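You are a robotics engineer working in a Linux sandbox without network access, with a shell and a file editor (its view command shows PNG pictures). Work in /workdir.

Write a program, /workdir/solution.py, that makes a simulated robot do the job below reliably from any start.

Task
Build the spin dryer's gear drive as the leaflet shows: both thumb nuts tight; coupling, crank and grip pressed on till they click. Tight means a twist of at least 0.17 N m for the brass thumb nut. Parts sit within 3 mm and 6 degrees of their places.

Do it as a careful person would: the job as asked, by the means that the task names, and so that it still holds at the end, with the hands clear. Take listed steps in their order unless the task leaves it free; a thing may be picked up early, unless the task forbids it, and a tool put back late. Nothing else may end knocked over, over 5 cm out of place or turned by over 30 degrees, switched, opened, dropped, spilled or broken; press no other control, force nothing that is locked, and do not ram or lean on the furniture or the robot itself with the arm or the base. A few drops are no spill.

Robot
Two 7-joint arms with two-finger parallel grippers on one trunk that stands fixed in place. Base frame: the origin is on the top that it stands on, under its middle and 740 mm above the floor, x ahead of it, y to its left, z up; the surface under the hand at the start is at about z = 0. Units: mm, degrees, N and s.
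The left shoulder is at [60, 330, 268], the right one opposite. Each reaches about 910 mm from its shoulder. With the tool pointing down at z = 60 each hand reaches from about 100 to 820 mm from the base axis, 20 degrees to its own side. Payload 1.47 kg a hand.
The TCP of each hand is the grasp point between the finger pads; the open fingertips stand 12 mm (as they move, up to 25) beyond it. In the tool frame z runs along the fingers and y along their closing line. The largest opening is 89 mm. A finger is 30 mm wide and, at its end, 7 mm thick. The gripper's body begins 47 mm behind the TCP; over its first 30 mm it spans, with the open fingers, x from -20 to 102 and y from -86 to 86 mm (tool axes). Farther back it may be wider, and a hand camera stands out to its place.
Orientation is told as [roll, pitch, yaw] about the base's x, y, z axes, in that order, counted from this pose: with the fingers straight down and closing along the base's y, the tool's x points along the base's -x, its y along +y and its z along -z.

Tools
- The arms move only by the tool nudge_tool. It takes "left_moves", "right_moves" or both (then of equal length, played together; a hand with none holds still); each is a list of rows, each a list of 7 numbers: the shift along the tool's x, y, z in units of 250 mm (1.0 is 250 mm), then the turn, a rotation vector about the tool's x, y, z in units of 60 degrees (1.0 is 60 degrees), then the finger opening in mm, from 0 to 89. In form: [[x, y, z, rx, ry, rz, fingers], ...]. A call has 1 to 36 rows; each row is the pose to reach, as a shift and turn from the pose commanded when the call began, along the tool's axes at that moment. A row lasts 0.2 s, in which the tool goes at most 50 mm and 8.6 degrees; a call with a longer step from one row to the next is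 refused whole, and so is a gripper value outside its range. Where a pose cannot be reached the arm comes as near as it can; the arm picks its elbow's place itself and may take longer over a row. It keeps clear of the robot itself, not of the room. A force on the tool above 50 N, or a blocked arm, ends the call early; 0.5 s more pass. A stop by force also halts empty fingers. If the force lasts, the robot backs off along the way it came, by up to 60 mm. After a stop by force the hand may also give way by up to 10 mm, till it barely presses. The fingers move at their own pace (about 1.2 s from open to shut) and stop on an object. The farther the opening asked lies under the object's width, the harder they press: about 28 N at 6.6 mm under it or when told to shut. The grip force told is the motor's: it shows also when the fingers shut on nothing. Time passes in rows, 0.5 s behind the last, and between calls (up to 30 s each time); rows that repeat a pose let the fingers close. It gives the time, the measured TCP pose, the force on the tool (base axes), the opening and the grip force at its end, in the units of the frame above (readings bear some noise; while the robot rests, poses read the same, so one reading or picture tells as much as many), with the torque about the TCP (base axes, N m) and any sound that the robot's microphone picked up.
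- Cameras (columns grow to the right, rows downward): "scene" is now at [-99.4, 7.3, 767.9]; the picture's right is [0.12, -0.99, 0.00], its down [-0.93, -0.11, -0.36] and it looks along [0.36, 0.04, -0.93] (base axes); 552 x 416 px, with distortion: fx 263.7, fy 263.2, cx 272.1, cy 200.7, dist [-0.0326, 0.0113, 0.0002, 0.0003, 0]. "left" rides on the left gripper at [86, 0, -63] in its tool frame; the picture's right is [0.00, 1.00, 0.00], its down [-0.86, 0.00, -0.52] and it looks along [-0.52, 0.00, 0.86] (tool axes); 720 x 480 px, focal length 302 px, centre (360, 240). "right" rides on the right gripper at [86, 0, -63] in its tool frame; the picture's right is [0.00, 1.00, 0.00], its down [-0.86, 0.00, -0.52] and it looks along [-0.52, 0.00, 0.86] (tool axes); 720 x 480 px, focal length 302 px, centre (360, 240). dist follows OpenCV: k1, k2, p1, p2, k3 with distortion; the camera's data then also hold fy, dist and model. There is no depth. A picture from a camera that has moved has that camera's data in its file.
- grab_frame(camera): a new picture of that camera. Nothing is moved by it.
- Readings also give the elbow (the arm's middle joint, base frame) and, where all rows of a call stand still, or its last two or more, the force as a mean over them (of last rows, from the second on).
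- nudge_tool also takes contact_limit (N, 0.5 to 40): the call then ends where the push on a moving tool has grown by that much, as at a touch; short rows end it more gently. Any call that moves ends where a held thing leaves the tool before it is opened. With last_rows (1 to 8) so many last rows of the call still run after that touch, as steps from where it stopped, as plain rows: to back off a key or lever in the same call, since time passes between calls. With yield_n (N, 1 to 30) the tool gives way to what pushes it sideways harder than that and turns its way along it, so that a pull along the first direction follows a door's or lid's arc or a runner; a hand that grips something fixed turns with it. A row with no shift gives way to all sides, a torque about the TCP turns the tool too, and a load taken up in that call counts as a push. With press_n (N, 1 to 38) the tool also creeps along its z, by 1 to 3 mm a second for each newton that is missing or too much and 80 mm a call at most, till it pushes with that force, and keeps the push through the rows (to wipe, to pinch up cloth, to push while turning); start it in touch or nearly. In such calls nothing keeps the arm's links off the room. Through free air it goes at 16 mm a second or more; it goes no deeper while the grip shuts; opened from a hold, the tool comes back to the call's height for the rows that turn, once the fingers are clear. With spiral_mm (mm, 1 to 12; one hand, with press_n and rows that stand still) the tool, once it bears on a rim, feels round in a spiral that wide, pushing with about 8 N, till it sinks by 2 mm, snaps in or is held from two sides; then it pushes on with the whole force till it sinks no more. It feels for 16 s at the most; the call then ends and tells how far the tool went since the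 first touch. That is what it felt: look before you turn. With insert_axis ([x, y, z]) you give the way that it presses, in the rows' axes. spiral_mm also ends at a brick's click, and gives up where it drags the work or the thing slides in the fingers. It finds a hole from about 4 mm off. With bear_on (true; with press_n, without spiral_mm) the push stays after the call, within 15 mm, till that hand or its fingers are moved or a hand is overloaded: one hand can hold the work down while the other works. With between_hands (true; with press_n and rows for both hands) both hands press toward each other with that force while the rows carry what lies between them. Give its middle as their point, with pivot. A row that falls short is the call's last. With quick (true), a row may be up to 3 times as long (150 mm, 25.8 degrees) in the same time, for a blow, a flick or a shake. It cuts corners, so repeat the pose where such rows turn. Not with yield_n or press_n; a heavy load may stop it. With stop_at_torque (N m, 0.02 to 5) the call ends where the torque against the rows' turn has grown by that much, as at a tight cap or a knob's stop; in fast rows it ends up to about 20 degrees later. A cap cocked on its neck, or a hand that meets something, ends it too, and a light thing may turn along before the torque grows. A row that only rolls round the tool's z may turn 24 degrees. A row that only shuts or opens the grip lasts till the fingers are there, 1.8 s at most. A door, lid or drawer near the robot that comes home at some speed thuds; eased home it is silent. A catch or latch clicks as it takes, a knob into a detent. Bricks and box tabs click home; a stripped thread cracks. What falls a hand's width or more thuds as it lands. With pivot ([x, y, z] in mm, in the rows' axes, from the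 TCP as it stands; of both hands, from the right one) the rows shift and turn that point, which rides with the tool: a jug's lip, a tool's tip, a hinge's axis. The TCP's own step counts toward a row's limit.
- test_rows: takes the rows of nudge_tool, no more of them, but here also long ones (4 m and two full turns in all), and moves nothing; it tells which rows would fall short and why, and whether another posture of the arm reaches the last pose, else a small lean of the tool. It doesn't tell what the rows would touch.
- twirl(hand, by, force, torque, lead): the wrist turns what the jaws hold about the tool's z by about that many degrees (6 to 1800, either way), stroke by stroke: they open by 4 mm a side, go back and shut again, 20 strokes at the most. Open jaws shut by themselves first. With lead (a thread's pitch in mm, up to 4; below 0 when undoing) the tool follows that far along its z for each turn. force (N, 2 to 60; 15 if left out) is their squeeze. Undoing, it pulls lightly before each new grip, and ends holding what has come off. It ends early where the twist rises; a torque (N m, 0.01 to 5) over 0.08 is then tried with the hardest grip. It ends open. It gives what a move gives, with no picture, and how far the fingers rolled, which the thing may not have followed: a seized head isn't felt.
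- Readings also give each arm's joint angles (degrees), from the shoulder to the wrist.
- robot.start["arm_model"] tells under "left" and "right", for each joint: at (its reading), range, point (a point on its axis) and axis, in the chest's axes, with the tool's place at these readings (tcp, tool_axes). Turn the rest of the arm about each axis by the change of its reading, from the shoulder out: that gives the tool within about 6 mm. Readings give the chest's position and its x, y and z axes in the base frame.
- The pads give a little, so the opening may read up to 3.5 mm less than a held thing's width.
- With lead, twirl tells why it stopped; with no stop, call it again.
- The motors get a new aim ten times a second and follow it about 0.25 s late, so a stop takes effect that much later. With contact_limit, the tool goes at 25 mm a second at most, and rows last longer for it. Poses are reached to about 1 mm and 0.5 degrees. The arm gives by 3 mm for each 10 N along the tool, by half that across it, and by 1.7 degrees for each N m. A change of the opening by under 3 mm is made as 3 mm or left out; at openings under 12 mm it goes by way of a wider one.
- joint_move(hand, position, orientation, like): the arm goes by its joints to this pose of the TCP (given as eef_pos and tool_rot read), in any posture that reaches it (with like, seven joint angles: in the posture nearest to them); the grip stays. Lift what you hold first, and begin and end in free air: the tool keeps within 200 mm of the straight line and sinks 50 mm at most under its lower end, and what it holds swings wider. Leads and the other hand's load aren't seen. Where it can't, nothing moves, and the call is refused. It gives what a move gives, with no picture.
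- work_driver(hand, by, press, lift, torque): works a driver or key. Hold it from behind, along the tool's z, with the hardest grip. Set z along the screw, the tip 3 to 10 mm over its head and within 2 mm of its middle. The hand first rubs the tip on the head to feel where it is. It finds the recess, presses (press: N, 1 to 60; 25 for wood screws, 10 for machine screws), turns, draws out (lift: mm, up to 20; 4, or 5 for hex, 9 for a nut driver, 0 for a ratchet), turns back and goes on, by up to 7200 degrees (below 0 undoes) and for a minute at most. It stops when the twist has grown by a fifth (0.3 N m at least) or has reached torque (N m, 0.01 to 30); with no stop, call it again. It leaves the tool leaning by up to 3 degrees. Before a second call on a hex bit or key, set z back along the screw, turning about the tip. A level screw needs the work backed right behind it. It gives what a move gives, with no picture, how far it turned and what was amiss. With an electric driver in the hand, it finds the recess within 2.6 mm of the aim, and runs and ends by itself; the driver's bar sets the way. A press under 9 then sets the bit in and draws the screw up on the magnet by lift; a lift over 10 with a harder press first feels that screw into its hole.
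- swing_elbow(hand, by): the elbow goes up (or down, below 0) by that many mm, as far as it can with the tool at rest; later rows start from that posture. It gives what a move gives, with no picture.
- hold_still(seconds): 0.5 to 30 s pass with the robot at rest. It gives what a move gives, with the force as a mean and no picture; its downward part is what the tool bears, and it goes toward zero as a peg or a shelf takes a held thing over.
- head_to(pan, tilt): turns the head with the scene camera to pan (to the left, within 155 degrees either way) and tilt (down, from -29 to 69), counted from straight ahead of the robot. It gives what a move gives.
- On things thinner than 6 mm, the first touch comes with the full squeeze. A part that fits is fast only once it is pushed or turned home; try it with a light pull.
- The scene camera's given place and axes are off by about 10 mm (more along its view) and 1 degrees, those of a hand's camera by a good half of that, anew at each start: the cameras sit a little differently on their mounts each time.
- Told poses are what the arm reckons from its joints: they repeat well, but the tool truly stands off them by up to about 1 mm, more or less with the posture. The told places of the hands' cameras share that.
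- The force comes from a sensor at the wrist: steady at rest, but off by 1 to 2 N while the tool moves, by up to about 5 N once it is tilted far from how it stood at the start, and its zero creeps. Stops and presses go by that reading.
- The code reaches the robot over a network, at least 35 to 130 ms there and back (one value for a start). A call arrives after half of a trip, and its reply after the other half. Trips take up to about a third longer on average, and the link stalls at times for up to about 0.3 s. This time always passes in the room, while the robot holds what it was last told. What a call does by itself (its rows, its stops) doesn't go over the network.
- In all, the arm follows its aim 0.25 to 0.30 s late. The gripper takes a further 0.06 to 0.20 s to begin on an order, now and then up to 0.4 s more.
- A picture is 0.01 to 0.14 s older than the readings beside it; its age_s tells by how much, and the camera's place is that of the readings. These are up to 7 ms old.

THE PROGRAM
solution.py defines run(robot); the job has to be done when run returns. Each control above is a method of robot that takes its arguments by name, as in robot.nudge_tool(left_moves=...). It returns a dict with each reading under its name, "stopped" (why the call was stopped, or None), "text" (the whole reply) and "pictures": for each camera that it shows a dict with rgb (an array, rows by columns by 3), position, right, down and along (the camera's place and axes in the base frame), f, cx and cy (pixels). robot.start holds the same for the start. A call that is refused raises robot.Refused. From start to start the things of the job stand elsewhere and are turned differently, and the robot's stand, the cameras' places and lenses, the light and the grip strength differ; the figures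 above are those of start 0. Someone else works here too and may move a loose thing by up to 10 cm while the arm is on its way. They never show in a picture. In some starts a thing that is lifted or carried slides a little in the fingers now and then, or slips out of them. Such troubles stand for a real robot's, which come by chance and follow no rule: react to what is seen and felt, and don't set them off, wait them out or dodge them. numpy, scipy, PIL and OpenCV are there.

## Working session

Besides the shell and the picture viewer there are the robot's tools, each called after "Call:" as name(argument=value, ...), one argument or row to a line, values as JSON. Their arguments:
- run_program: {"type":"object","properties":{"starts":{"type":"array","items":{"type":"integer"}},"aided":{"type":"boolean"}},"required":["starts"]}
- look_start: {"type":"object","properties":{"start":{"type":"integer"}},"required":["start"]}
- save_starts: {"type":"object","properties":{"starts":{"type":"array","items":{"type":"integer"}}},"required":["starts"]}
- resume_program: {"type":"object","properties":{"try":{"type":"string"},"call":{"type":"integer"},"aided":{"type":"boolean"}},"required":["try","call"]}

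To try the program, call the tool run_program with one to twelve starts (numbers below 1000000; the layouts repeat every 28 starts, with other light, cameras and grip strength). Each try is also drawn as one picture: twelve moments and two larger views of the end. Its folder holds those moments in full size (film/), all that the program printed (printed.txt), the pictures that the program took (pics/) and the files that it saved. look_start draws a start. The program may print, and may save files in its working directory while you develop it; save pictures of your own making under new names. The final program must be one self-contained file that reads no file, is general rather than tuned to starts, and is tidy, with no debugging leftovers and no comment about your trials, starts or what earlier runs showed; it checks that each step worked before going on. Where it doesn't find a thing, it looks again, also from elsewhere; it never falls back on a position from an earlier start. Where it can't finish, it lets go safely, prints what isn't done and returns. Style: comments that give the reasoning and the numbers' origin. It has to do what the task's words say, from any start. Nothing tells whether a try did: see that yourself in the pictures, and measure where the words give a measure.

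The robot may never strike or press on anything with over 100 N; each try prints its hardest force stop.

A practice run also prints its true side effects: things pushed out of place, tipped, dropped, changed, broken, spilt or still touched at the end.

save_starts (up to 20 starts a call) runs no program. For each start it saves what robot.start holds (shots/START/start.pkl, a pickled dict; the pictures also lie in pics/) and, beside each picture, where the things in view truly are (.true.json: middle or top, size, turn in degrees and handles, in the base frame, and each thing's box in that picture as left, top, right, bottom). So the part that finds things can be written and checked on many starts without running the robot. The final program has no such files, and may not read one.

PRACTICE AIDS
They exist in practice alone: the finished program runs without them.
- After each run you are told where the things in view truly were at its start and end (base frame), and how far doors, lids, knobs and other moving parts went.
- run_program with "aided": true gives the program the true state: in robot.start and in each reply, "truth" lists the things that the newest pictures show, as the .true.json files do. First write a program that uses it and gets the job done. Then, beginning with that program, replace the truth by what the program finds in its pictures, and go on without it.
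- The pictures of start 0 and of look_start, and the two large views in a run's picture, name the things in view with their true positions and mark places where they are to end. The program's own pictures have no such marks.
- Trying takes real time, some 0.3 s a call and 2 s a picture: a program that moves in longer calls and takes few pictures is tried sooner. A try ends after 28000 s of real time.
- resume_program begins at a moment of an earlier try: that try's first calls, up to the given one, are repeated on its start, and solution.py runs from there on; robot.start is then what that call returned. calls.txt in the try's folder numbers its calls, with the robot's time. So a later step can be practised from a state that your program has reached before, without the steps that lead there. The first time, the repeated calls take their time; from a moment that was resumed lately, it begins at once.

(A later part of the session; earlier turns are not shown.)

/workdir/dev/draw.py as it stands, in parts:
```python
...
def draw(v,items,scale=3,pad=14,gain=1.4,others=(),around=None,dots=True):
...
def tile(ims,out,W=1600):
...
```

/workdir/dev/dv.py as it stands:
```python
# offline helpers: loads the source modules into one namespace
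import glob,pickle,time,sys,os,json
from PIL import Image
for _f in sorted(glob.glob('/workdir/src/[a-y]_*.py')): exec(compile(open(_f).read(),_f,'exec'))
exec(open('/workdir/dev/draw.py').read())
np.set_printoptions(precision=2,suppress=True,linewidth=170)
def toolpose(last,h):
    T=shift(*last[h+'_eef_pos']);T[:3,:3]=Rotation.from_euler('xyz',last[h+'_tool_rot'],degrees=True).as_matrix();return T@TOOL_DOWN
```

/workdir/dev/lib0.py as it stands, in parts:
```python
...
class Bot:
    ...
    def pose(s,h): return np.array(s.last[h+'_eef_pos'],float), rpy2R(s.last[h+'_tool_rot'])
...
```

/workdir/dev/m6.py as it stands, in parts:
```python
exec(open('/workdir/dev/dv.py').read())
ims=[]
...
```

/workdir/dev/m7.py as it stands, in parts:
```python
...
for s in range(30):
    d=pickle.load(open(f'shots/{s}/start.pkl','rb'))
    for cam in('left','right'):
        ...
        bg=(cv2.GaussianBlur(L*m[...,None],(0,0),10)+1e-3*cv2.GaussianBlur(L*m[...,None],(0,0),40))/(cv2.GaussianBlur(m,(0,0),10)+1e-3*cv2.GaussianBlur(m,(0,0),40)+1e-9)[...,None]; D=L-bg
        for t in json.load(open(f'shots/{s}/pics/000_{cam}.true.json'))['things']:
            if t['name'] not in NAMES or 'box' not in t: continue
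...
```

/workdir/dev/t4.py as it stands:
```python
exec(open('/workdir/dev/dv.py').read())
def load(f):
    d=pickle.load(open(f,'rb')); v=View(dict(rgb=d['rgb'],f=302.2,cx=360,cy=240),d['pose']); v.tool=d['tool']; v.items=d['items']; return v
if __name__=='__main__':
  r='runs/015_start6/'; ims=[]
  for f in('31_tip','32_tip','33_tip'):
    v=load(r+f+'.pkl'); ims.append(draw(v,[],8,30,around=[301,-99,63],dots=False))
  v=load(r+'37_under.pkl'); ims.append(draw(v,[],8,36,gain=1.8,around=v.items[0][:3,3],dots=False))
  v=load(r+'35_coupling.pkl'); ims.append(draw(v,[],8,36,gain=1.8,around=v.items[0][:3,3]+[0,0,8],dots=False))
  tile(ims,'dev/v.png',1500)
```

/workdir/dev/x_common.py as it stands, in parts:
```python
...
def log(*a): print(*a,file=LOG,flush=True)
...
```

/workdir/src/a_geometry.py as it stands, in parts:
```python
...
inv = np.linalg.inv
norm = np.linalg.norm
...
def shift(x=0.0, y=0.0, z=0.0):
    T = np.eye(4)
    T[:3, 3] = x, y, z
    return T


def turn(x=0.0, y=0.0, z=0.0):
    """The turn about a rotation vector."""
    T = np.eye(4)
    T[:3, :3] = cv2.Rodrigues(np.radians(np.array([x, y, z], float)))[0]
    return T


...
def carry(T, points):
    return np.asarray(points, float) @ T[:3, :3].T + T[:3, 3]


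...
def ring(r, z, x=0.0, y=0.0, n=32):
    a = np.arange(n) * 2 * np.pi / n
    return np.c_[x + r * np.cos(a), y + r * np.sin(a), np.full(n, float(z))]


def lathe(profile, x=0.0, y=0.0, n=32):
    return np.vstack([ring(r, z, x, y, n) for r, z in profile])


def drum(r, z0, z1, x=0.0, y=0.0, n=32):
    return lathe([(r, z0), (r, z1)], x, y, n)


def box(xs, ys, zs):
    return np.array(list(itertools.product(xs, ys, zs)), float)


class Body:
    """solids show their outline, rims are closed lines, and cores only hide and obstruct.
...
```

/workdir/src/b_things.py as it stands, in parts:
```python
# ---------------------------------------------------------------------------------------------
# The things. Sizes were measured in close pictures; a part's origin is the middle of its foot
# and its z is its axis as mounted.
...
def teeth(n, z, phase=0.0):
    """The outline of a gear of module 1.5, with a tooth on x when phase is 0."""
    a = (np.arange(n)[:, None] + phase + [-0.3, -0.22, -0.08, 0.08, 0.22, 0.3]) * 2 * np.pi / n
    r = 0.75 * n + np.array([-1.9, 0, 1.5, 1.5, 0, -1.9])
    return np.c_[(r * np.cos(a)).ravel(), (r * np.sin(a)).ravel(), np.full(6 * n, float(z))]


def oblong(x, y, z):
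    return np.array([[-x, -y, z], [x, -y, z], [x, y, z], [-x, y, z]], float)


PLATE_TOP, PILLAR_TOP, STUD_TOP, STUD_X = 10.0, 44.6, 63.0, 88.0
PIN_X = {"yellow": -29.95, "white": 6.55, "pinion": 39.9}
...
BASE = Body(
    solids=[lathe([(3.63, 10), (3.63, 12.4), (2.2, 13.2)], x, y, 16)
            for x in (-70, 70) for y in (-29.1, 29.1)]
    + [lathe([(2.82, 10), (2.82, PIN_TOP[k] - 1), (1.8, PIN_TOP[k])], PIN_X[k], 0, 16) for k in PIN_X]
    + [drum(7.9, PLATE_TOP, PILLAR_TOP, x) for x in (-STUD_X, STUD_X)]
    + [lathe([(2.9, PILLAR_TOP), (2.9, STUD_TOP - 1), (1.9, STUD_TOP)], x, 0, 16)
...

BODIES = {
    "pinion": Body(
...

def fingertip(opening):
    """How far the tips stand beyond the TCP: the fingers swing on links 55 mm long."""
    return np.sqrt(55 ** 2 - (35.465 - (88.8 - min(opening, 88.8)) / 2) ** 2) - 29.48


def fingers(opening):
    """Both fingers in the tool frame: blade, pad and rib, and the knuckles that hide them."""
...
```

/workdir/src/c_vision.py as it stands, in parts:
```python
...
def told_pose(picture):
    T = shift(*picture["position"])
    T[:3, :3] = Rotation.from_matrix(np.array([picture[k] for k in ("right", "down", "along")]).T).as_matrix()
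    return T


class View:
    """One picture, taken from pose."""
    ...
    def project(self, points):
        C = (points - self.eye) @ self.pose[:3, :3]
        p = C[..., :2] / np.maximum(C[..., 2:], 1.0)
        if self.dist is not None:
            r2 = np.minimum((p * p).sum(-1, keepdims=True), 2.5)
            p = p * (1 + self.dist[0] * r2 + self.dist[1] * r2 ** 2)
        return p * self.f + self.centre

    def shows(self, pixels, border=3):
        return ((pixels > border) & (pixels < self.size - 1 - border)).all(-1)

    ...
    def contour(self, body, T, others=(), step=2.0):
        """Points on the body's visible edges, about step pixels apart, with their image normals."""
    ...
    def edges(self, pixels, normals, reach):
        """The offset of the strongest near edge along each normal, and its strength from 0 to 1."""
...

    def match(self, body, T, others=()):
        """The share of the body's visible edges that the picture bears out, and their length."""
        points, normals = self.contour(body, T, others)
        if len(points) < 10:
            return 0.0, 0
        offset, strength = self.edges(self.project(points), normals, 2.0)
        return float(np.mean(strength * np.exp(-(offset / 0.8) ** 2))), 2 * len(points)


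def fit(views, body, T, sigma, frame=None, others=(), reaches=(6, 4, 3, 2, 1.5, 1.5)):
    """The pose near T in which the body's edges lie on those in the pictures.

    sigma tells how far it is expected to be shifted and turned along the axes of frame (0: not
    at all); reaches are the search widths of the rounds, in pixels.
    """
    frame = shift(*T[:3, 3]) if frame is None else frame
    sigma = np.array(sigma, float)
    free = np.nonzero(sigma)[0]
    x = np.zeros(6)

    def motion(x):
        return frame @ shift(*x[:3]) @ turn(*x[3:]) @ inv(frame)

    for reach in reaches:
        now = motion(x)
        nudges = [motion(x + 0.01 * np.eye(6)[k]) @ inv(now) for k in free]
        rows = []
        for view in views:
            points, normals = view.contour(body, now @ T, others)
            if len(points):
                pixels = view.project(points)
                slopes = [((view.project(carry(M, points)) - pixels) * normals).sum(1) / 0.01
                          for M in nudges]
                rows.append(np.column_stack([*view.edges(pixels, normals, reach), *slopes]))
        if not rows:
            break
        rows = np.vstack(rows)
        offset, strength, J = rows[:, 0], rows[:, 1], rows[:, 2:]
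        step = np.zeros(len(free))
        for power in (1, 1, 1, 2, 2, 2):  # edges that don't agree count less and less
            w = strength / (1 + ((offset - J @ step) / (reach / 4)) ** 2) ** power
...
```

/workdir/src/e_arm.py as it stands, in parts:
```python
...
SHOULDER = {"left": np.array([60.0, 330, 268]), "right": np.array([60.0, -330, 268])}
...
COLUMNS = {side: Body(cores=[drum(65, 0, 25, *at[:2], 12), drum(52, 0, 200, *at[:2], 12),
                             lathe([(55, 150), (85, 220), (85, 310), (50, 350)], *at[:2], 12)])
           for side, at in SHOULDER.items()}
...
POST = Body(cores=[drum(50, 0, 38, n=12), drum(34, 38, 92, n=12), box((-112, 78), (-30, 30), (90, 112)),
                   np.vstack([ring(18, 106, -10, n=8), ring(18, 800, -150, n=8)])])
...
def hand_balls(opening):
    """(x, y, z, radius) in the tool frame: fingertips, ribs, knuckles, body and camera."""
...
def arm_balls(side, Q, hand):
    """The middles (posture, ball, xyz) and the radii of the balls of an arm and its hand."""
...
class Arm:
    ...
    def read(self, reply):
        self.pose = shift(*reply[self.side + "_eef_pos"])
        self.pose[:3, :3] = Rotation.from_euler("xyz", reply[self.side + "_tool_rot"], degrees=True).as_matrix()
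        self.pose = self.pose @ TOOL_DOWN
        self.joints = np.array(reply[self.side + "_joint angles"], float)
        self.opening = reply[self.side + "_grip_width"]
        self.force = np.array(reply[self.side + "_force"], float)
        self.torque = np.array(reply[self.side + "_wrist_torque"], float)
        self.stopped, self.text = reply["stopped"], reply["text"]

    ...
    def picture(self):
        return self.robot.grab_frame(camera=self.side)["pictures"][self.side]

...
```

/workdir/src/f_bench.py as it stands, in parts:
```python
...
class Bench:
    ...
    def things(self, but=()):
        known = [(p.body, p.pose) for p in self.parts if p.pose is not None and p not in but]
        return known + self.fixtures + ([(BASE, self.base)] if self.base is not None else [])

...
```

View /workdir/dev/v.png

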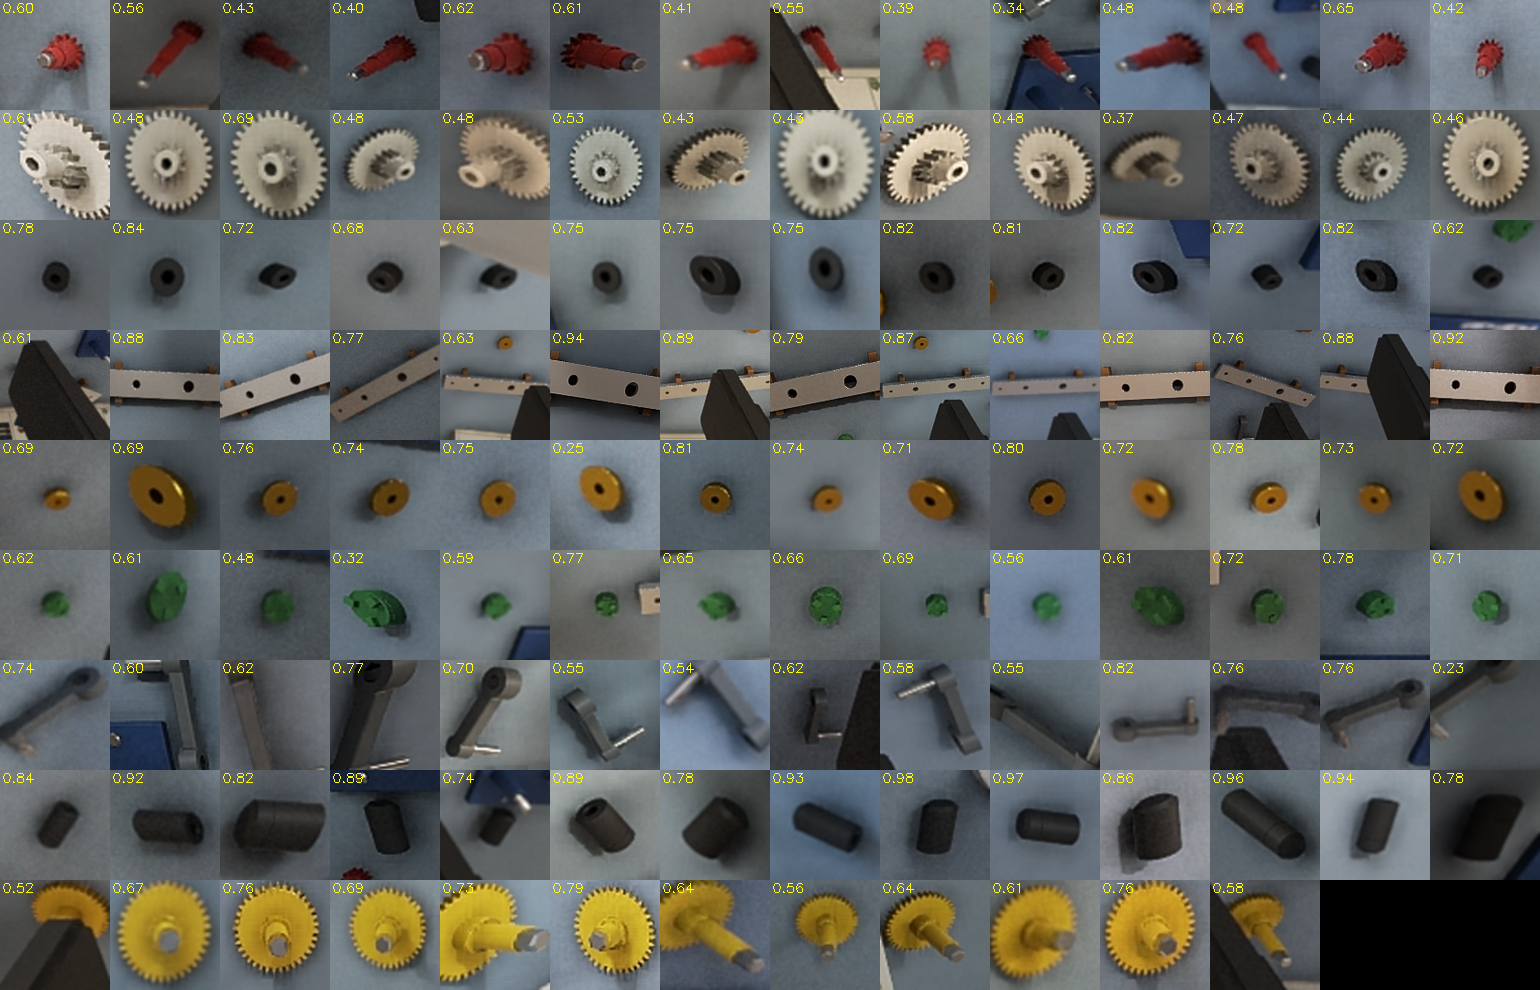

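```bash
cd /workdir && python - <<'E'
s=open('src/c_vision.py').read()
a=s.index('    def match(self'); 
s=s[:a]+'''    def match(self, body, T, others=()):
        """The share of the body's visible edges that the picture bears out."""
        points, normals = self.contour(body, T, others)
        if len(points) < 10:
            return 0.0
        offset, strength = self.edges(self.project(points), normals, 2.0)
        return float(np.mean(strength * np.exp(-(offset / 0.8) ** 2)))

    def fit(self, body, T, sigma, frame=None, others=(), riders=(), reach=6):
        """The pose near T in which the body's edges lie on those in the picture.

        sigma tells how far it may be shifted and turned along the axes of frame (0: not at all).
        others stand in the way, riders move with it, and reach is the first search width in pixels.
        """
        frame = shift(*T[:3, 3]) if frame is None else frame
        sigma = np.array(sigma, float)
        free = np.nonzero(sigma)[0]
        x = np.zeros(6)

        def motion(x):
            return frame @ shift(*x[:3]) @ turn(*x[3:]) @ inv(frame)

        for width in [w for w in (30, 25, 20, 15, 10, 6, 4, 3, 2, 1.5, 1.5) if w <= reach]:
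            now = motion(x)
            group = [(b, now @ U) for b, U in [(body, T), *riders]]
            found = [self.contour(b, U, [*others, *group[:k], *group[k + 1:]]) for k, (b, U) in enumerate(group)]
            points, normals = (np.vstack(column) for column in zip(*found))
            if not len(points):
                break
            pixels = self.project(points)
            offset, strength = self.edges(pixels, normals, width)
            nudged = [self.project(carry(motion(x + 0.01 * np.eye(6)[k]) @ inv(now), points)) for k in free]
            J = ((np.array(nudged) - pixels) * normals).sum(2).T / 0.01
            step = np.zeros(len(free))
            for power in (1, 1, 1, 2, 2, 2):  # edges that don't agree count less and less
                w = strength / (1 + ((offset - J @ step) / (width / 4)) ** 2) ** power
                step = np.linalg.solve(J.T @ (J * w[:, None]) + np.diag(sigma[free] ** -2),
                                       J.T @ (w * offset) - x[free] / sigma[free] ** 2)
            x[free] += step
        return motion(x) @ T

    def outline(self, body, T):
        """The body's convex lumps as polygons in the picture."""
        return [cv2.convexHull(self.project(carry(T, v)).astype(np.float32))[:, 0] for v in body.lumps]

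    def cover(self, things):
        """The pixels that these (body, pose) take up."""
        polygons = [p for body, T in things for p in self.outline(body, T)]
        return filled(polygons, self.size) > 0

    def at_height(self, pixel, z):
        """Where a pixel's line of sight passes that height (for the hand cameras: no distortion)."""
        ray = self.pose[:3, :3] @ np.r_[(pixel - self.centre) / self.f, 1]
        return self.eye + ray * (z - self.eye[2]) / min(ray[2], -1e-3)


def filled(polygons, size):
    mask = np.zeros(size[::-1], np.uint8)
    for p in polygons:
        cv2.fillConvexPoly(mask, np.clip(p * 16, -1e6, 1e6).round().astype(np.int32), 1, shift=4)
    return mask


def disc(width):
    return cv2.getStructuringElement(cv2.MORPH_ELLIPSE, (width, width))
'''
open('src/c_vision.py','w').write(s)
E
cat > src/d_room.py <<'E'

# ---------------------------------------------------------------------------------------------
# The room: wherever a camera sees the bench's top, its line of sight was free
# ---------------------------------------------------------------------------------------------

class Room:
    CELL = 5.0
    LEVELS = (0, 25, 50, 80, 120, 170, 220)
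    TALL = 280  # what has not been seen may be as tall as the leaflet, the tallest thing here

    def __init__(self):
        self.cells = np.moveaxis(np.mgrid[-600:1100:self.CELL, -1200:1200:self.CELL, :1][..., 0], 0, -1)
        self.height = np.full(self.cells.shape[:2], self.TALL, np.float32)
        self.walls = self.edges = np.zeros((0, 3))  # (nx, ny, d): inside while n . p < d
        self.slabs = []

    def find_top(self, view, robot):
        """Set view.top: smooth stretches, outside the mask robot, with the colour of the top.

        The top is bluer than walls, floor and leaflet by 0.25 and more in log colour; coloured
        light moves its own colour by up to 0.25, but gently.
        """
        L = np.log(cv2.GaussianBlur(view.image, (0, 0), 1.4) + 8)
        slope = np.hypot(*(norm(cv2.Sobel(L, -1, *way), axis=2) for way in ((1, 0), (0, 1)))) / 8
        smooth = (slope < 0.035) & ~robot
        known = self.height == 0
        if not known.any():  # the robot stands on the top
            known = norm(self.cells - [150, 0, 0], axis=2) < 250
        pixels = view.project(self.cells[known])
        u, v = pixels[view.shows(pixels)].round().astype(int).T
        view.top = np.zeros_like(smooth)
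        if smooth[v, u].sum() < 50:
            return
        L = L - np.median(L[v, u][smooth[v, u]], axis=0)
        blue, green = L @ [-2, 1, 1], L @ [-1, 2, -1]
        _, labels, stats, _ = cv2.connectedComponentsWithStats(np.uint8(smooth & (blue > -0.3)), connectivity=4)
        areas = stats[:, cv2.CC_STAT_AREA] / labels.size
        for k in np.nonzero(areas > 0.004)[0][1:]:
            patch = labels == k
            # The leaflet's drawings have the top's colour too, but lie over no known top.
            if np.median(blue[patch]) > -0.15 and abs(np.median(green[patch])) < 0.12 and (
                    areas[k] > 0.04 or patch[v, u].sum() > 20):
                view.top |= patch

    def learn(self, view):
        for z in self.LEVELS:
            i, j = np.nonzero(self.height > z)
            pixels = view.project(self.cells[i, j] + [0, 0, z])
            shown = view.shows(pixels)
            u, v = pixels[shown].round().astype(int).T
            free = view.top[v, u]
            self.height[i[shown][free], j[shown][free]] = z

    def chart(self, things, robot_balls):
        """Work out the walls and the distances to all that is not one of the known things."""
        top = cv2.morphologyEx(np.uint8(self.height == 0), cv2.MORPH_OPEN, disc(5))
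        corners = cv2.boxPoints(cv2.minAreaRect(self.cells[top > 0, :2].astype(np.float32))).astype(float)
        self.middle = np.r_[corners.mean(0), 0]
        out = (corners + np.roll(corners, 1, 0)) / 2 - self.middle[:2]
        normals = out / norm(out, axis=1, keepdims=True)
        self.edges = np.c_[normals, (normals * corners).sum(1)]
        # The long side at the robot's back is open. At the others a wall may rise, though not
        # through where the arms stood at the start.
        back = np.argmin(normals[:, 0] / norm(out, axis=1))
        self.walls = np.delete(self.edges, back, 0)
        middles, radii = robot_balls
        self.walls[:, 2] = np.maximum(self.walls[:, 2], (middles[:, :2] @ self.walls[:, :2].T + radii[:, None]).max(0))

        for body, T in things:
            near = norm(self.cells - T[:3, 3] * [1, 1, 0], axis=2) < body.radius + norm(body.middle[:2]) + 20
            gaps = [body.distance(carry(inv(T), self.cells[near] + [0, 0, z])) for z in (5, 18)]
            self.height[near] *= np.min(gaps, axis=0) > 15
        height = self.height * (self.cells[..., :2] @ normals[back] < self.edges[back, 2] - 20)
        height = cv2.morphologyEx(height, cv2.MORPH_OPEN, disc(13))  # narrower is a part or a shadow
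        self.slabs = []
        for below, z in zip(self.LEVELS, self.LEVELS[1:] + (self.TALL,)):
            solid = np.uint8(height > below)
            outside, inside = (cv2.distanceTransform(m, cv2.DIST_L2, cv2.DIST_MASK_PRECISE) for m in (1 - solid, solid))
            self.slabs.append((z, (outside - inside) * self.CELL))

    def index(self, points):
        k = ((points[..., :2] - self.cells[0, 0, :2]) / self.CELL).round().astype(int)
        return tuple(np.moveaxis(np.clip(k, 0, np.array(self.height.shape) - 1), -1, 0))

    def distance(self, points):
        """From each point to the nearest obstacle that stands on the top; below 0 inside."""
        at, gaps = self.index(points), []
        for z, plan in self.slabs:
            beside, over = plan[at], points[..., 2] - z
            gaps.append(np.where((beside > 0) & (over > 0), np.hypot(beside, over), np.maximum(beside, over)))
        return np.min(gaps, axis=0)

    @staticmethod
    def inside(lines, points):
        return (lines[:, 2] - points[..., :2] @ lines[:, :2].T).min(-1)


# ---------------------------------------------------------------------------------------------
# Finding things by colour, shape and edges
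# ---------------------------------------------------------------------------------------------

def tints(view):
    """Each pixel against the top around it, in log colour: brightness, red - green, green - blue."""
    L, top = np.log(view.image + 8), view.top.astype(np.float32)
    small = cv2.resize(np.dstack([L * top[..., None], top]), None, fx=0.25, fy=0.25, interpolation=cv2.INTER_AREA)
    spread = sum(weight * cv2.GaussianBlur(small, (0, 0), s) for weight, s in ((1, 2.5), (1e-2, 8), (1e-4, 30)))
    D = L - cv2.resize(spread[..., :3] / (spread[..., 3:] + 1e-20), tuple(view.size))
    return np.dstack([D.mean(2), D[..., 0] - D[..., 1], D[..., 1] - D[..., 2]])


def tinted(view, kind):
    low, high = np.array(KINDS[kind].tint).T
    return ((view.tints > low) & (view.tints < high)).all(2)


def overlay(view, signs, scale, body, T, slide):
    """Slide the body's outline over signs (+1 tinted, -1 not): how well it fills, and the pose then."""
    polygons = [p * scale for p in view.outline(body, T)]
    low, high = np.vstack(polygons).min(0).astype(int) - 5, np.vstack(polygons).max(0).astype(int) + 6
    shape = filled([p - low for p in polygons], high - low)
    inner, around = cv2.erode(shape, disc(3)), cv2.dilate(shape, disc(7)) - shape
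    stamp = np.float32(inner / max(inner.sum(), 1) - around / max(around.sum(), 1)) / 2
    rows, columns = (np.arange(low[k] - slide, high[k] + slide) for k in (1, 0))
    fits = cv2.matchTemplate(signs.take(rows, 0, mode="clip").take(columns, 1, mode="clip"), stamp, cv2.TM_CCORR)
    _, best, _, where = cv2.minMaxLoc(fits)
    middle = carry(T, body.middle)
    moved = view.at_height(view.project(middle) + (np.array(where) - slide) / scale, middle[2])
    return best, shift(*(moved - middle)) @ T


def sightings(view, kind, blind, where):
    """(score, pose) of whatever looks like that kind, outside the mask blind, at places where(point)."""
    body, rests = KINDS[kind].body, KINDS[kind].rests
    mask = tinted(view, kind) & ~blind
    signs = np.float32(2 * mask - 1) * ~blind
    signs[[0, -1]] = signs[:, [0, -1]] = 0
    blobs = cv2.morphologyEx(np.uint8(mask), cv2.MORPH_OPEN, disc(3))
    count, labels, stats, middles = cv2.connectedComponentsWithStats(cv2.dilate(blobs, disc(3)))
    found = []
    for k in range(1, count):
        middle = view.at_height(middles[k], 15)
        pixel = np.dot(middle - view.eye, view.pose[:3, 2]) / view.f[0]  # its size there, in mm
        if not (0.4 < max(stats[k, 2:4]) * pixel / body.radius < 5 and where(middle)):
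            continue
        rim = cv2.dilate(np.uint8(labels == k), disc(25)) > cv2.dilate(np.uint8(labels == k), disc(15))
        if view.top[rim].mean() < 0.25:  # a part has the top around it
            continue
        scale = min(1, max(pixel / 1.5, 14 * pixel / body.radius))
        scaled = cv2.resize(signs, None, fx=scale, fy=scale, interpolation=cv2.INTER_AREA)
        step = int(np.clip(600 / body.radius, 6, 20))
        guesses = []
        for rest in rests:
            for spin in range(0, 360, 360 if KINDS[kind].round and abs(rest[2, 2]) > 0.99 else step):
                T = turn(z=spin) @ rest
                own = carry(T, body.middle)
                T = shift(*(view.at_height(middles[k], own[2]) - own)) @ T
                guesses.append(overlay(view, scaled, scale, body, T, int(0.7 * body.radius / pixel * scale) + 2))
        guesses.sort(key=lambda guess: -guess[0])
        tried = [(fill, view.fit(body, T, [4, 4, 0, 0, 0, 6], shift(*carry(T, body.middle))))
                 for fill, T in guesses[:6] if fill > max(0.4, guesses[0][0] - 0.15)]
        if tried:
            found.append(max(((fill * view.match(body, T), T) for fill, T in tried), key=lambda one: one[0]))
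    return found
E
python - <<'E'
s=open('/workdir/src/b_things.py').read()
a=s.index('BODIES = {'); b=s.index('def fingertip')
s=s[:a]+'''REST = Body(cores=[box((x - 7, x + 7), (-27, 27), (0, 14)) for x in (-60, 60)] + [box((-60, 60), (-5, 5), (0, 8))])


class Kind:
    """What is known of one kind of part.

    tint: the ranges of its colour against the top (see tints).
    tilts: the turns about its x in which it can come to rest, the usual one first.
    hold: its width between the pads, the lowest that the fingers may go on it, and its top there.
    period: the turn after which it looks the same again (0: any).
    """

    def __init__(self, name, body, tint, tilts, hold=None, period=0, round=True):
        self.name, self.body, self.tint, self.hold, self.period, self.round = name, body, tint, hold, period, round
        self.rests = [shift(z=-carry(turn(x=tilt), body.points)[:, 2].min()) @ turn(x=tilt) for tilt in tilts]


BLACK = (-9, -0.6), (-0.08, 0.22), (-0.08, 0.22)
PALE = (-0.45, 9), (0.04, 0.28), (0.05, 0.3)
KINDS = {
    "base": Kind("base", BASE, ((-9, 0.1), (-9, -0.08), (-9, -0.1)), [0], round=False),
    "pinion": Kind(
        "red pinion",
        Body(solids=[drum(6.3, 8.2, 32.3), drum(4.75, 32.3, 47), lathe([(3.5, 47), (3.5, 55), (2.5, 56)])],
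             rims=[teeth(12, 8.2), teeth(12, 0)], cores=[drum(10, 0, 8.2)]),
        ((-9, 9), (0.35, 9), (-0.2, 0.35)), [0, 98.5], (12.6, 14, 32), 30),
    "white": Kind(
        "white double gear",
        Body(solids=[drum(6.2, 20.5, 32)], rims=[teeth(32, 8.2), teeth(32, 0), teeth(12, 20.5), ring(3.0, 32)],
             cores=[drum(25, 0, 8.2), drum(9, 8.2, 20.5)]),
        PALE, [0, 129], (12.4, 21.5, 32), 90),
    "spacer": Kind(
        "black spacer", Body(solids=[drum(9, 0, 12.8)], rims=[ring(9, 12.8), ring(3.8, 12.8), ring(3.8, 0)]),
        BLACK, [0, 90], (18, 3, 12.8)),
    "yellow": Kind(
        "yellow crank gear",
        Body(solids=[drum(10, 8, 20.5), drum(6.9, 20.5, 52), lathe([(5.7, 52), (5.7, 60.6), (4.3, 62)], n=6)],
             rims=[teeth(36, 8, 0.5), teeth(36, 0, 0.5), ring(4.3, 62, n=6)], cores=[drum(28, 0, 8)]),
        ((-9, 9), (0.08, 0.5), (0.5, 9)), [0, 113.4], (13.8, 30, 52), 60),
    "bridge": Kind(
        "silver bridge plate",
        Body(solids=[box((-103, 103), (-16, 16), (0, 7))],
             rims=[oblong(103, 16, 7), ring(3.2, 7, -STUD_X), ring(7.1, 7, PIN_X["yellow"]),
                   ring(5.05, 7, PIN_X["pinion"]), ring(3.2, 7, STUD_X)]),
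        PALE, [0], (32, -3, 7), round=False),
    "nut": Kind(
        "brass thumb nut", Body(solids=[drum(12.4, 0, 12)], rims=[ring(12.4, 12), ring(2.9, 12), ring(2.9, 0)]),
        ((-9, 9), (0.15, 0.7), (0.4, 9)), [0, 90], (24.8, 3, 12)),
    "coupling": Kind(
        "green coupling",
        Body(solids=[drum(10.85, 0, 11.2)]
             + [carry(turn(z=a), box((5.2, 10.4), (-2.15, 2.15), (11.2, 16))) for a in (0, 120, 240)],
             rims=[ring(4.6, 0)]),
        ((-9, 9), (-9, -0.15), (0.15, 9)), [0, 90, 180], (21.7, 3, 11), 120),
    "crank": Kind(
        "grey crank",
        Body(solids=[drum(12, 0, 12.2), drum(8.8, 0, 12.1, 61), box((5, 61), (-6.3, 6.3), (0.4, 10.3)),
                     lathe([(3.95, 12.1), (3.95, 36.5), (3, 37.5)], 61)]),
        ((-1.4, -0.2), (-0.02, 0.22), (-0.02, 0.22)), [0], (24, 3, 12), round=False),
    "grip": Kind(
        "black crank grip",
        Body(solids=[lathe([(10.8, 0), (10.8, 34.5), (7.7, 37.6)])], rims=[ring(4.5, 0)]),
        BLACK, [90, 0, 180], (21.6, 15, 34)),
}
CRANK_ARM = 61.0
CRANK_PIN = (7.9, 14, 36)  # the hold by which a lying crank is stood up
KINDS["bridge"].rests.insert(0, shift(z=14))  # on its rest
# On its side the crank lies on hub and boss, whose radii differ by 3.2 mm.
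KINDS["crank"].rests[:0] = [shift(z=12) @ turn(y=3) @ turn(x=side) for side in (-90, 90)]


'''+s[b:]
open('/workdir/src/b_things.py','w').write(s)
E
cat > dev/m8.py <<'E'
exec(open('/workdir/dev/dv.py').read())
NAMES={k.name:n for n,k in KINDS.items()}
def robot_mask(v,Q,side=None):
    m=np.zeros(v.rgb.shape[:2],np.uint8)
    for s in SHOULDER:
        c,r=arm_balls(s,Q[s],hand_balls(89)); c=c[0]
        if s==side: c,r=c[:6],r[:6]
        for p,rr,dd in zip(v.project(c),r,(c-v.eye)@v.pose[:3,2]):
            if dd>rr*1.2 and abs(p).max()<3000: cv2.circle(m,tuple(p.astype(int)),int(rr/dd*v.f[0]*1.1),1,-1)
    return (m>0)|v.cover(v.hiding+[(b,np.eye(4)) for b in[POST,*COLUMNS.values()]])
S={};plans=[];bad=[]
for s in range(30):
    d=pickle.load(open(f'shots/{s}/start.pkl','rb')); Q={h:np.array(d[h+'_joint angles']) for h in SHOULDER}
    room=Room(); p=d['pictures']['scene']; v=View(p,told_pose(p)); room.find_top(v,robot_mask(v,Q)); room.learn(v)
    balls=[arm_balls(h,Q[h],hand_balls(89)) for h in Q]; balls=np.vstack([b[0][0] for b in balls]),np.r_[balls[0][1],balls[1][1]]
    for cam in('left','right'):
        p=d['pictures'][cam]; tool=toolpose(d,cam); v=View(p,told_pose(p)); tc=inv(tool)@v.pose
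        F=View(p,tc).fit(fingers(88.7),np.eye(4),[5,5,5,.5,.5,.5],frame=tc,reach=30); v=View(p,tool@inv(F)@tc,[(fingers(88.7),tool)])
        blind=robot_mask(v,Q,cam); room.find_top(v,blind); room.learn(v); room.chart([],balls); v.tints=tints(v)
        tr=[t for t in json.load(open(f'shots/{s}/pics/000_{cam}.true.json'))['things'] if t['name'] in NAMES]
        t0=time.time()
        for k in KINDS:
            b=KINDS[k].body; got=sightings(v,k,blind,lambda p:room.inside(room.edges,p)>-20 and norm(p-v.eye)<700)
            mine=[t for t in tr if NAMES[t['name']]==k]
            for sc,T in got:
                c=carry(T,b.middle); e=min([norm(c[:2]-t['centre'][:2]) for t in mine]+[999]); ok=e<14 or k=='base'
                tilt=np.degrees(np.arccos(np.clip(T[2,2],-1,1))); right=abs(tilt-(90 if k in('crank','grip') else 0))<5
                S.setdefault(k,[[],[],[],[]])[(0 if right else 3) if ok else 1].append(round(sc,2))
                if not ok and sc>.2 or ok and not right: im=cv2.resize(draw(v,[(b,T)],3,20),(150,150)); cv2.putText(im,f'{s}{k[:4]} {sc:.2f}',(2,12),0,.5,(255,255,0),1); bad.append(im)
            for t in mine:
                c=np.array(t['centre']); px=v.project(c+ring(b.radius,0))
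                if norm(c-v.eye)<600 and v.shows(px).all() and not blind[px[:,1].astype(int),px[:,0].astype(int)].any() and not any(norm(carry(T,b.middle)[:2]-c[:2])<14 and sc>.25 for sc,T in got):
                    S.setdefault(k,[[],[],[],[]])[2].append((s,cam[0])); im=cv2.resize(draw(v,[],3,40,around=c),(150,150)); cv2.putText(im,f'MISS{s}{k[:4]}',(2,12),0,.5,(255,0,0),1); bad.append(im)
    im=cv2.applyColorMap(np.uint8(room.height*.9),cv2.COLORMAP_TURBO)[...,::-1].copy(); im[abs(room.inside(room.walls,room.cells))<5]=255
    plans.append(cv2.resize(im[::-1,::-1],(300,212),interpolation=0))
print(time.time()-t0)
for k,a in S.items(): print(k,'\n  ok',np.sort(a[0]),'\n  false',np.sort(a[1]),'\n  miss',a[2],'wrong rest',a[3])
tile(plans,'dev/v2.png',1500); tile(bad[:60],'dev/v.png',1500)
E
python dev/m8.py
```

```text
2.0983495712280273
pinion 
  ok [0.32 0.33 0.34 0.34 0.36 0.39 0.4  0.41 0.41 0.42 0.43 0.43 0.43 0.48 0.48 0.5  0.51 0.53 0.55 0.55] 
  false [0.33] 
  miss [(4, 'r')] wrong rest []
white 
  ok [0.3  0.31 0.42 0.5  0.51 0.52 0.53 0.59 0.62 0.63 0.64 0.64 0.68 0.69 0.7  0.71 0.72 0.73 0.75] 
  false [0.04 0.06 0.06 0.07 0.07 0.09 0.09 0.1  0.1  0.1  0.1  0.11 0.12 0.12 0.13 0.15 0.16 0.16 0.16 0.16 0.18 0.18 0.2  0.26 0.29] 
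  miss [] wrong rest [0.32, 0.25, 0.31, 0.56]
crank 
  ok [0.17 0.25 0.25 0.29 0.3  0.31 0.33 0.39 0.39 0.44 0.44 0.47 0.47 0.51] 
  false [0.06 0.07 0.08 0.08 0.08 0.09 0.09 0.09 0.09 0.09 0.09 0.09 0.09 0.09 0.1  0.1  0.1  0.1  0.1  0.1  0.1  0.11 0.11 0.11 0.11 0.11 0.11 0.11 0.11 0.11 0.11 0.11 0.11
 0.12 0.12 0.12 0.12 0.12 0.12 0.12 0.12 0.12 0.12 0.12 0.13 0.13 0.13 0.13 0.13 0.13 0.13 0.13 0.13 0.13 0.13 0.13 0.14 0.14 0.14 0.14 0.14 0.14 0.14 0.14 0.14 0.14
 0.14 0.14 0.14 0.14 0.14 0.14 0.14 0.14 0.14 0.14 0.14 0.14 0.14 0.14 0.14 0.14 0.14 0.14 0.14 0.15 0.15 0.15 0.15 0.15 0.15 0.15 0.15 0.15 0.15 0.15 0.15 0.15 0.15
 0.15 0.15 0.15 0.15 0.15 0.16 0.16 0.16 0.16 0.16 0.16 0.16 0.16 0.16 0.16 0.16 0.16 0.16 0.16 0.16 0.16 0.16 0.16 0.16 0.16 0.16 0.16 0.16 0.16 0.16 0.16 0.16 0.16
 0.16 0.16 0.16 0.16 0.17 0.17 0.17 0.17 0.17 0.17 0.17 0.17 0.17 0.17 0.17 0.17 0.17 0.17 0.17 0.17 0.17 0.17 0.17 0.17 0.17 0.17 0.17 0.17 0.17 0.17 0.17 0.17 0.18
 0.18 0.18 0.18 0.18 0.18 0.18 0.18 0.18 0.18 0.18 0.18 0.18 0.18 0.18 0.19 0.19 0.19 0.19 0.19 0.19 0.19 0.19 0.19 0.19 0.19 0.19 0.19 0.19 0.19 0.2  0.2  0.2  0.2
 0.2  0.2  0.2  0.2  0.2  0.2  0.2  0.2  0.21 0.21 0.21 0.21 0.21 0.21 0.21 0.21 0.21 0.21 0.21 0.22 0.22 0.22 0.22 0.22 0.22 0.22 0.22 0.22 0.23 0.23 0.23 0.23 0.23
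 0.24 0.24 0.24 0.24 0.24 0.24 0.25 0.25 0.25 0.25 0.25 0.25 0.26 0.26 0.26 0.26 0.26 0.26 0.27 0.28 0.29 0.29 0.29 0.3  0.3  0.33 0.36] 
  miss [(5, 'l'), (9, 'r'), (29, 'r')] wrong rest [0.2]
spacer 
  ok [0.6  0.63 0.66 0.67 0.68 0.7  0.71 0.71 0.71 0.74 0.74 0.75 0.75 0.76 0.79 0.8  0.8  0.8  0.82 0.82 0.83] 
  false [0.12 0.13 0.14 0.14 0.14 0.15 0.15 0.17 0.17 0.18 0.18 0.19 0.19 0.19 0.2  0.2  0.2  0.2  0.2  0.21 0.21 0.22 0.22 0.22 0.23 0.23 0.23 0.23 0.24 0.24 0.25 0.25 0.25
 0.26 0.27 0.27 0.27 0.27 0.3  0.3  0.31 0.31 0.31 0.32 0.33 0.37 0.39 0.39 0.42 0.42 0.42 0.51] 
  miss [(24, 'r')] wrong rest [0.58, 0.47, 0.63, 0.61]
coupling 
  ok [0.6  0.63 0.7  0.81] 
  false [0.46 0.52] 
  miss [(24, 'r'), (29, 'r')] wrong rest [0.32, 0.58, 0.69, 0.57, 0.62, 0.56, 0.72, 0.72, 0.66, 0.58, 0.65, 0.52, 0.67, 0.69, 0.55, 0.47, 0.71, 0.61, 0.62, 0.58, 0.67, 0.51, 0.53]
bridge 
  ok [0.35 0.35 0.37 0.41 0.49 0.5  0.54 0.54 0.55 0.55 0.61 0.61 0.61 0.61 0.62 0.62 0.63 0.64 0.65 0.66 0.66 0.67 0.71 0.74 0.75 0.77 0.8  0.81] 
  false [0.05 0.13 0.17 0.18 0.18 0.19 0.19 0.26 0.27 0.28 0.29 0.3  0.31 0.34 0.4  0.44] 
  miss [] wrong rest []
grip 
  ok [0.21 0.45 0.51 0.56 0.56 0.58 0.61 0.63 0.63 0.65 0.65 0.66 0.7  0.72 0.72 0.73 0.76 0.77 0.78 0.8  0.81 0.84 0.85 0.85 0.88] 
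  false [0.09 0.09 0.1  0.11 0.11 0.11 0.13 0.13 0.14 0.14 0.15 0.15 0.15 0.15 0.16 0.16 0.16 0.16 0.16 0.18 0.18 0.18 0.19 0.19 0.19 0.2  0.2  0.2  0.2  0.2  0.2  0.21 0.21
 0.21 0.21 0.22 0.22 0.24 0.25 0.27 0.28 0.31] 
  miss [(3, 'r')] wrong rest []
base 
  ok [0.17 0.18 0.22 0.23 0.23 0.28 0.28 0.3  0.37 0.39 0.41 0.42 0.42 0.42 0.44 0.46 0.46 0.48 0.5  0.5  0.51 0.52 0.53 0.53 0.54 0.57 0.58 0.62 0.63 0.64 0.64] 
  false [] 
  miss [] wrong rest []
yellow 
  ok [0.17 0.19 0.28 0.35 0.39 0.43 0.43 0.44 0.51 0.55 0.57 0.58 0.58 0.58 0.59 0.65 0.67 0.69 0.69 0.72] 
  false [0.05 0.09 0.09 0.11 0.11 0.12 0.12] 
  miss [] wrong rest [0.23]
nut 
  ok [0.53 0.54 0.56 0.57 0.58 0.61 0.64 0.65 0.66 0.67 0.67 0.68 0.69 0.69 0.69 0.7  0.7  0.71 0.71 0.71 0.73 0.74 0.75 0.76 0.77 0.81 0.85] 
  false [0.18 0.19 0.21 0.22 0.24 0.25 0.27 0.29 0.31 0.34 0.35 0.35 0.38] 
  miss [(29, 'r')] wrong rest [0.57, 0.51, 0.49, 0.54, 0.43, 0.61, 0.5, 0.54, 0.57, 0.65, 0.58, 0.5, 0.37, 0.54, 0.57, 0.55, 0.58, 0.44, 0.6, 0.53, 0.67, 0.48, 0.37, 0.52, 0.61, 0.46, 0.39, 0.41, 0.64, 0.62]
```

View /workdir/dev/v.png

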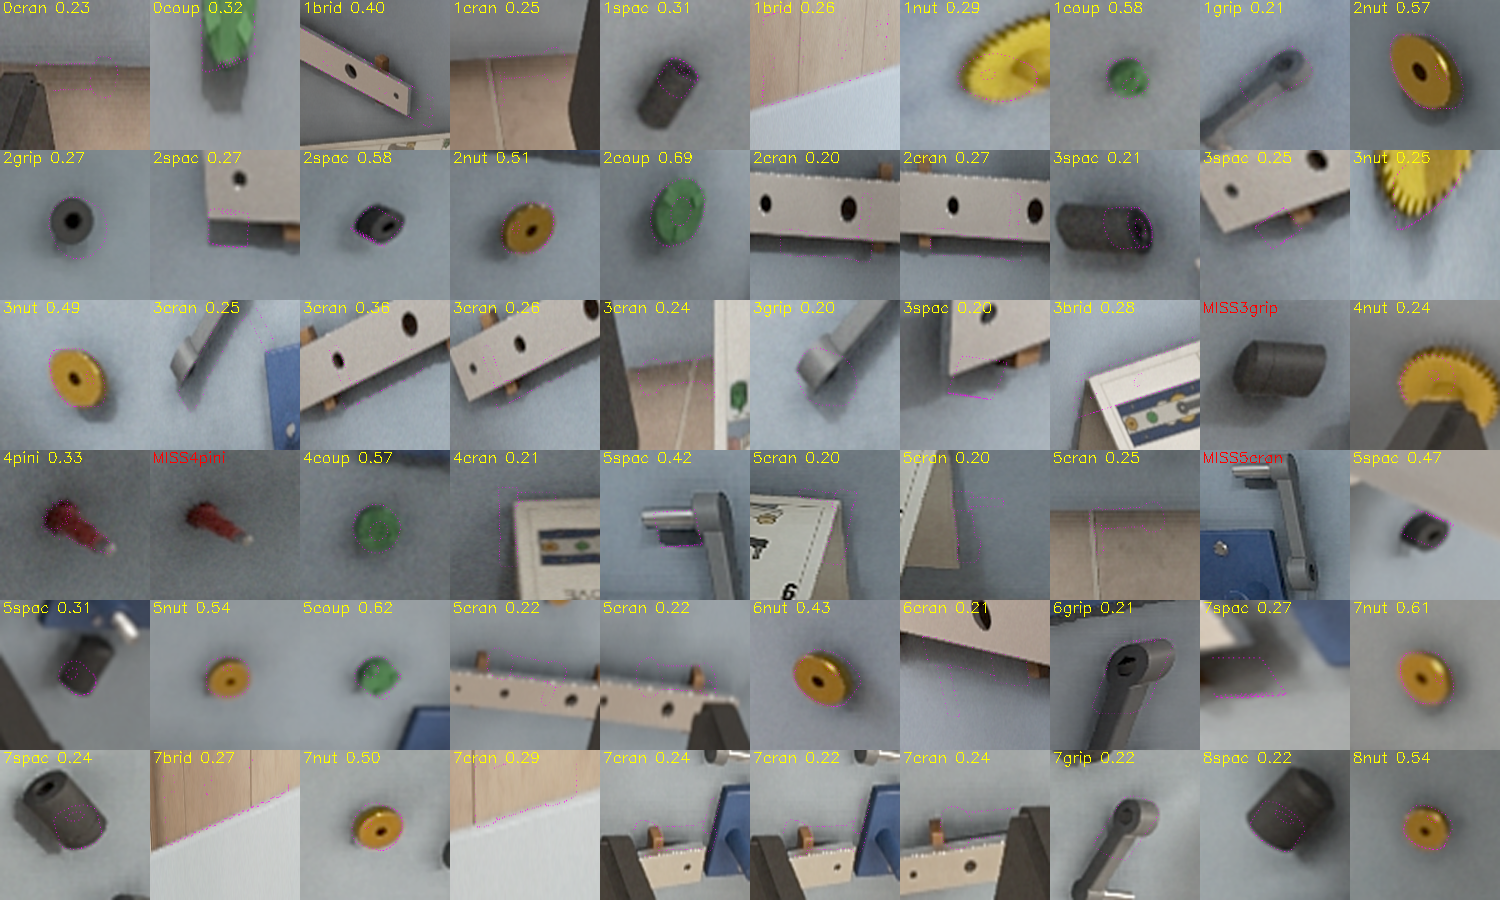

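View /workdir/dev/v2.png

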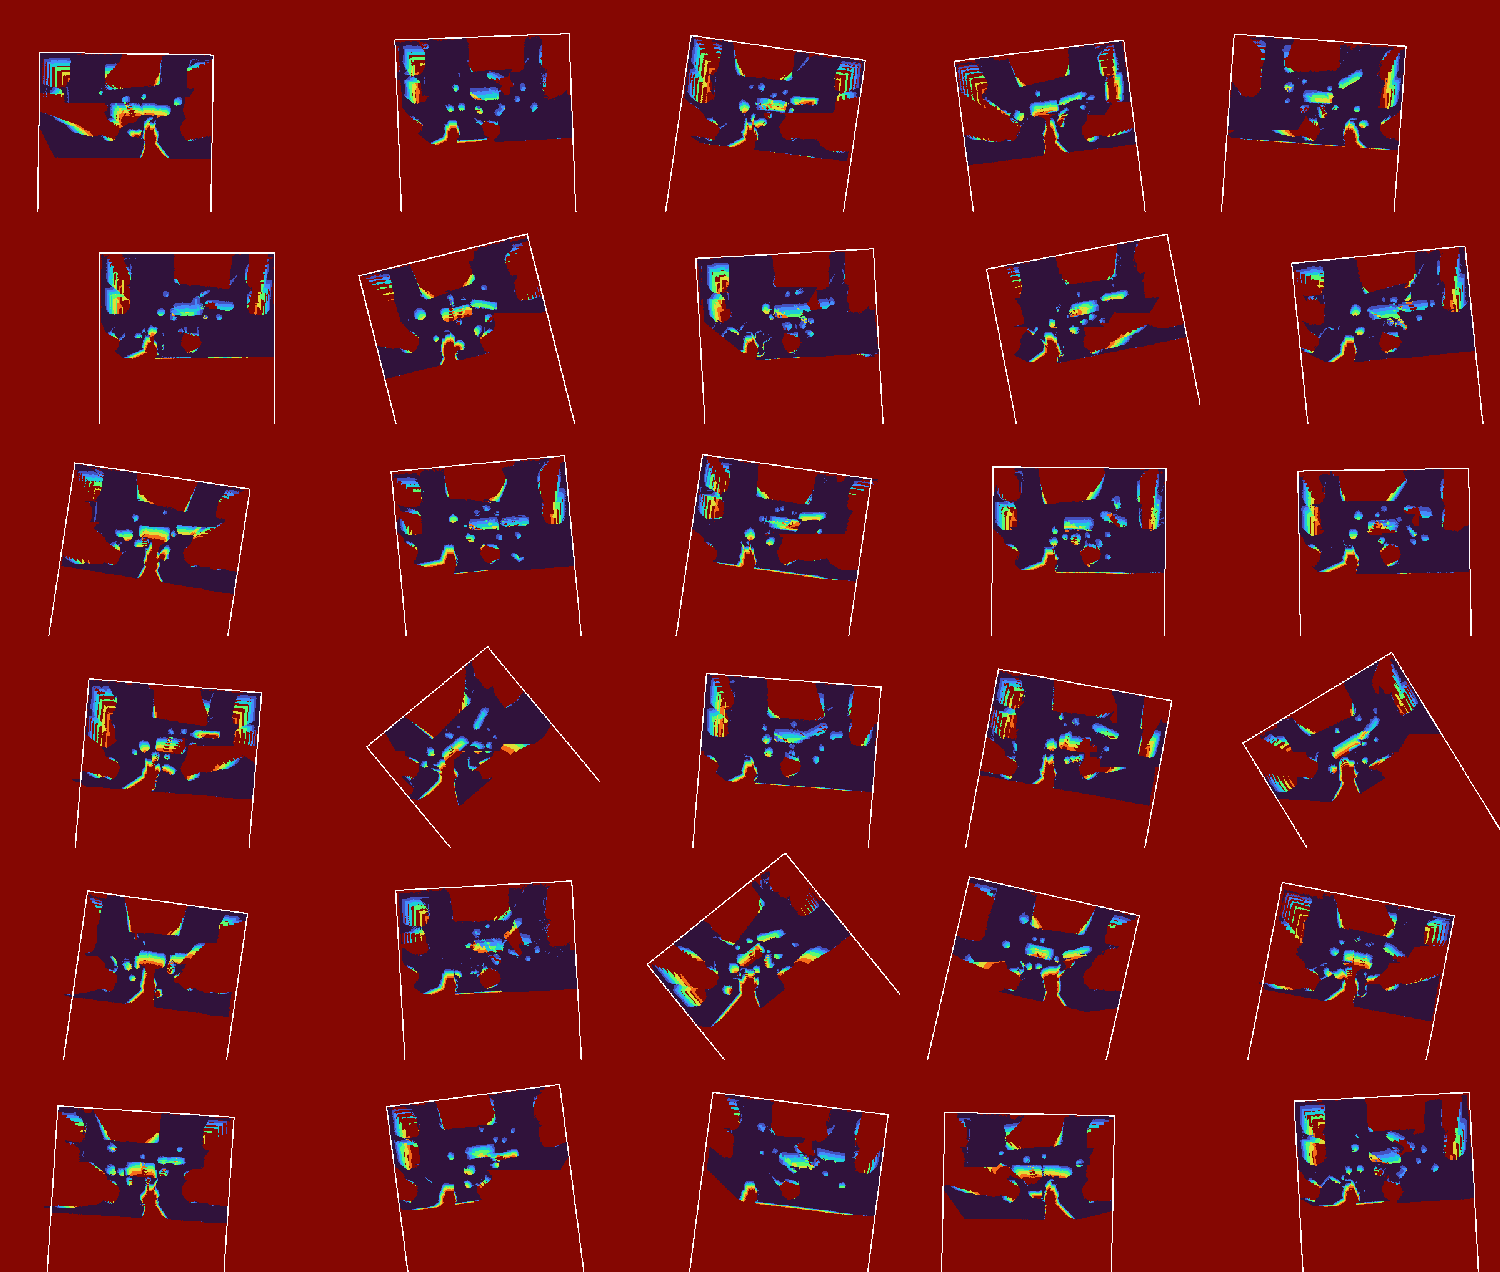

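```bash
cd /workdir && cat > dev/t5.py <<'E'
exec(open('/workdir/dev/t4.py').read().split("if __name__")[0])
r='runs/016_start6/'; ims=[]
for f,k,sc,pad in(('26_nut','nut',4,45),('27_nut','nut',2.5,75),('29_nut_hover','nut',2.5,75),('41_crank','crank',3,70),('44_crank_hover','crank',2,110),('45_crank_after','crank',3,80)):
    v=load(r+f+'.pkl'); T=v.items[0]; ims.append(draw(v,[(KINDS[k].body,T)] if 0 else [],sc,pad,gain=1.6,around=carry(T,[0 if k=='nut' else 20,0,6]),dots=False))
tile(ims,'dev/v.png',1500)
E
python dev/t5.py
```

```text
(no output)
```

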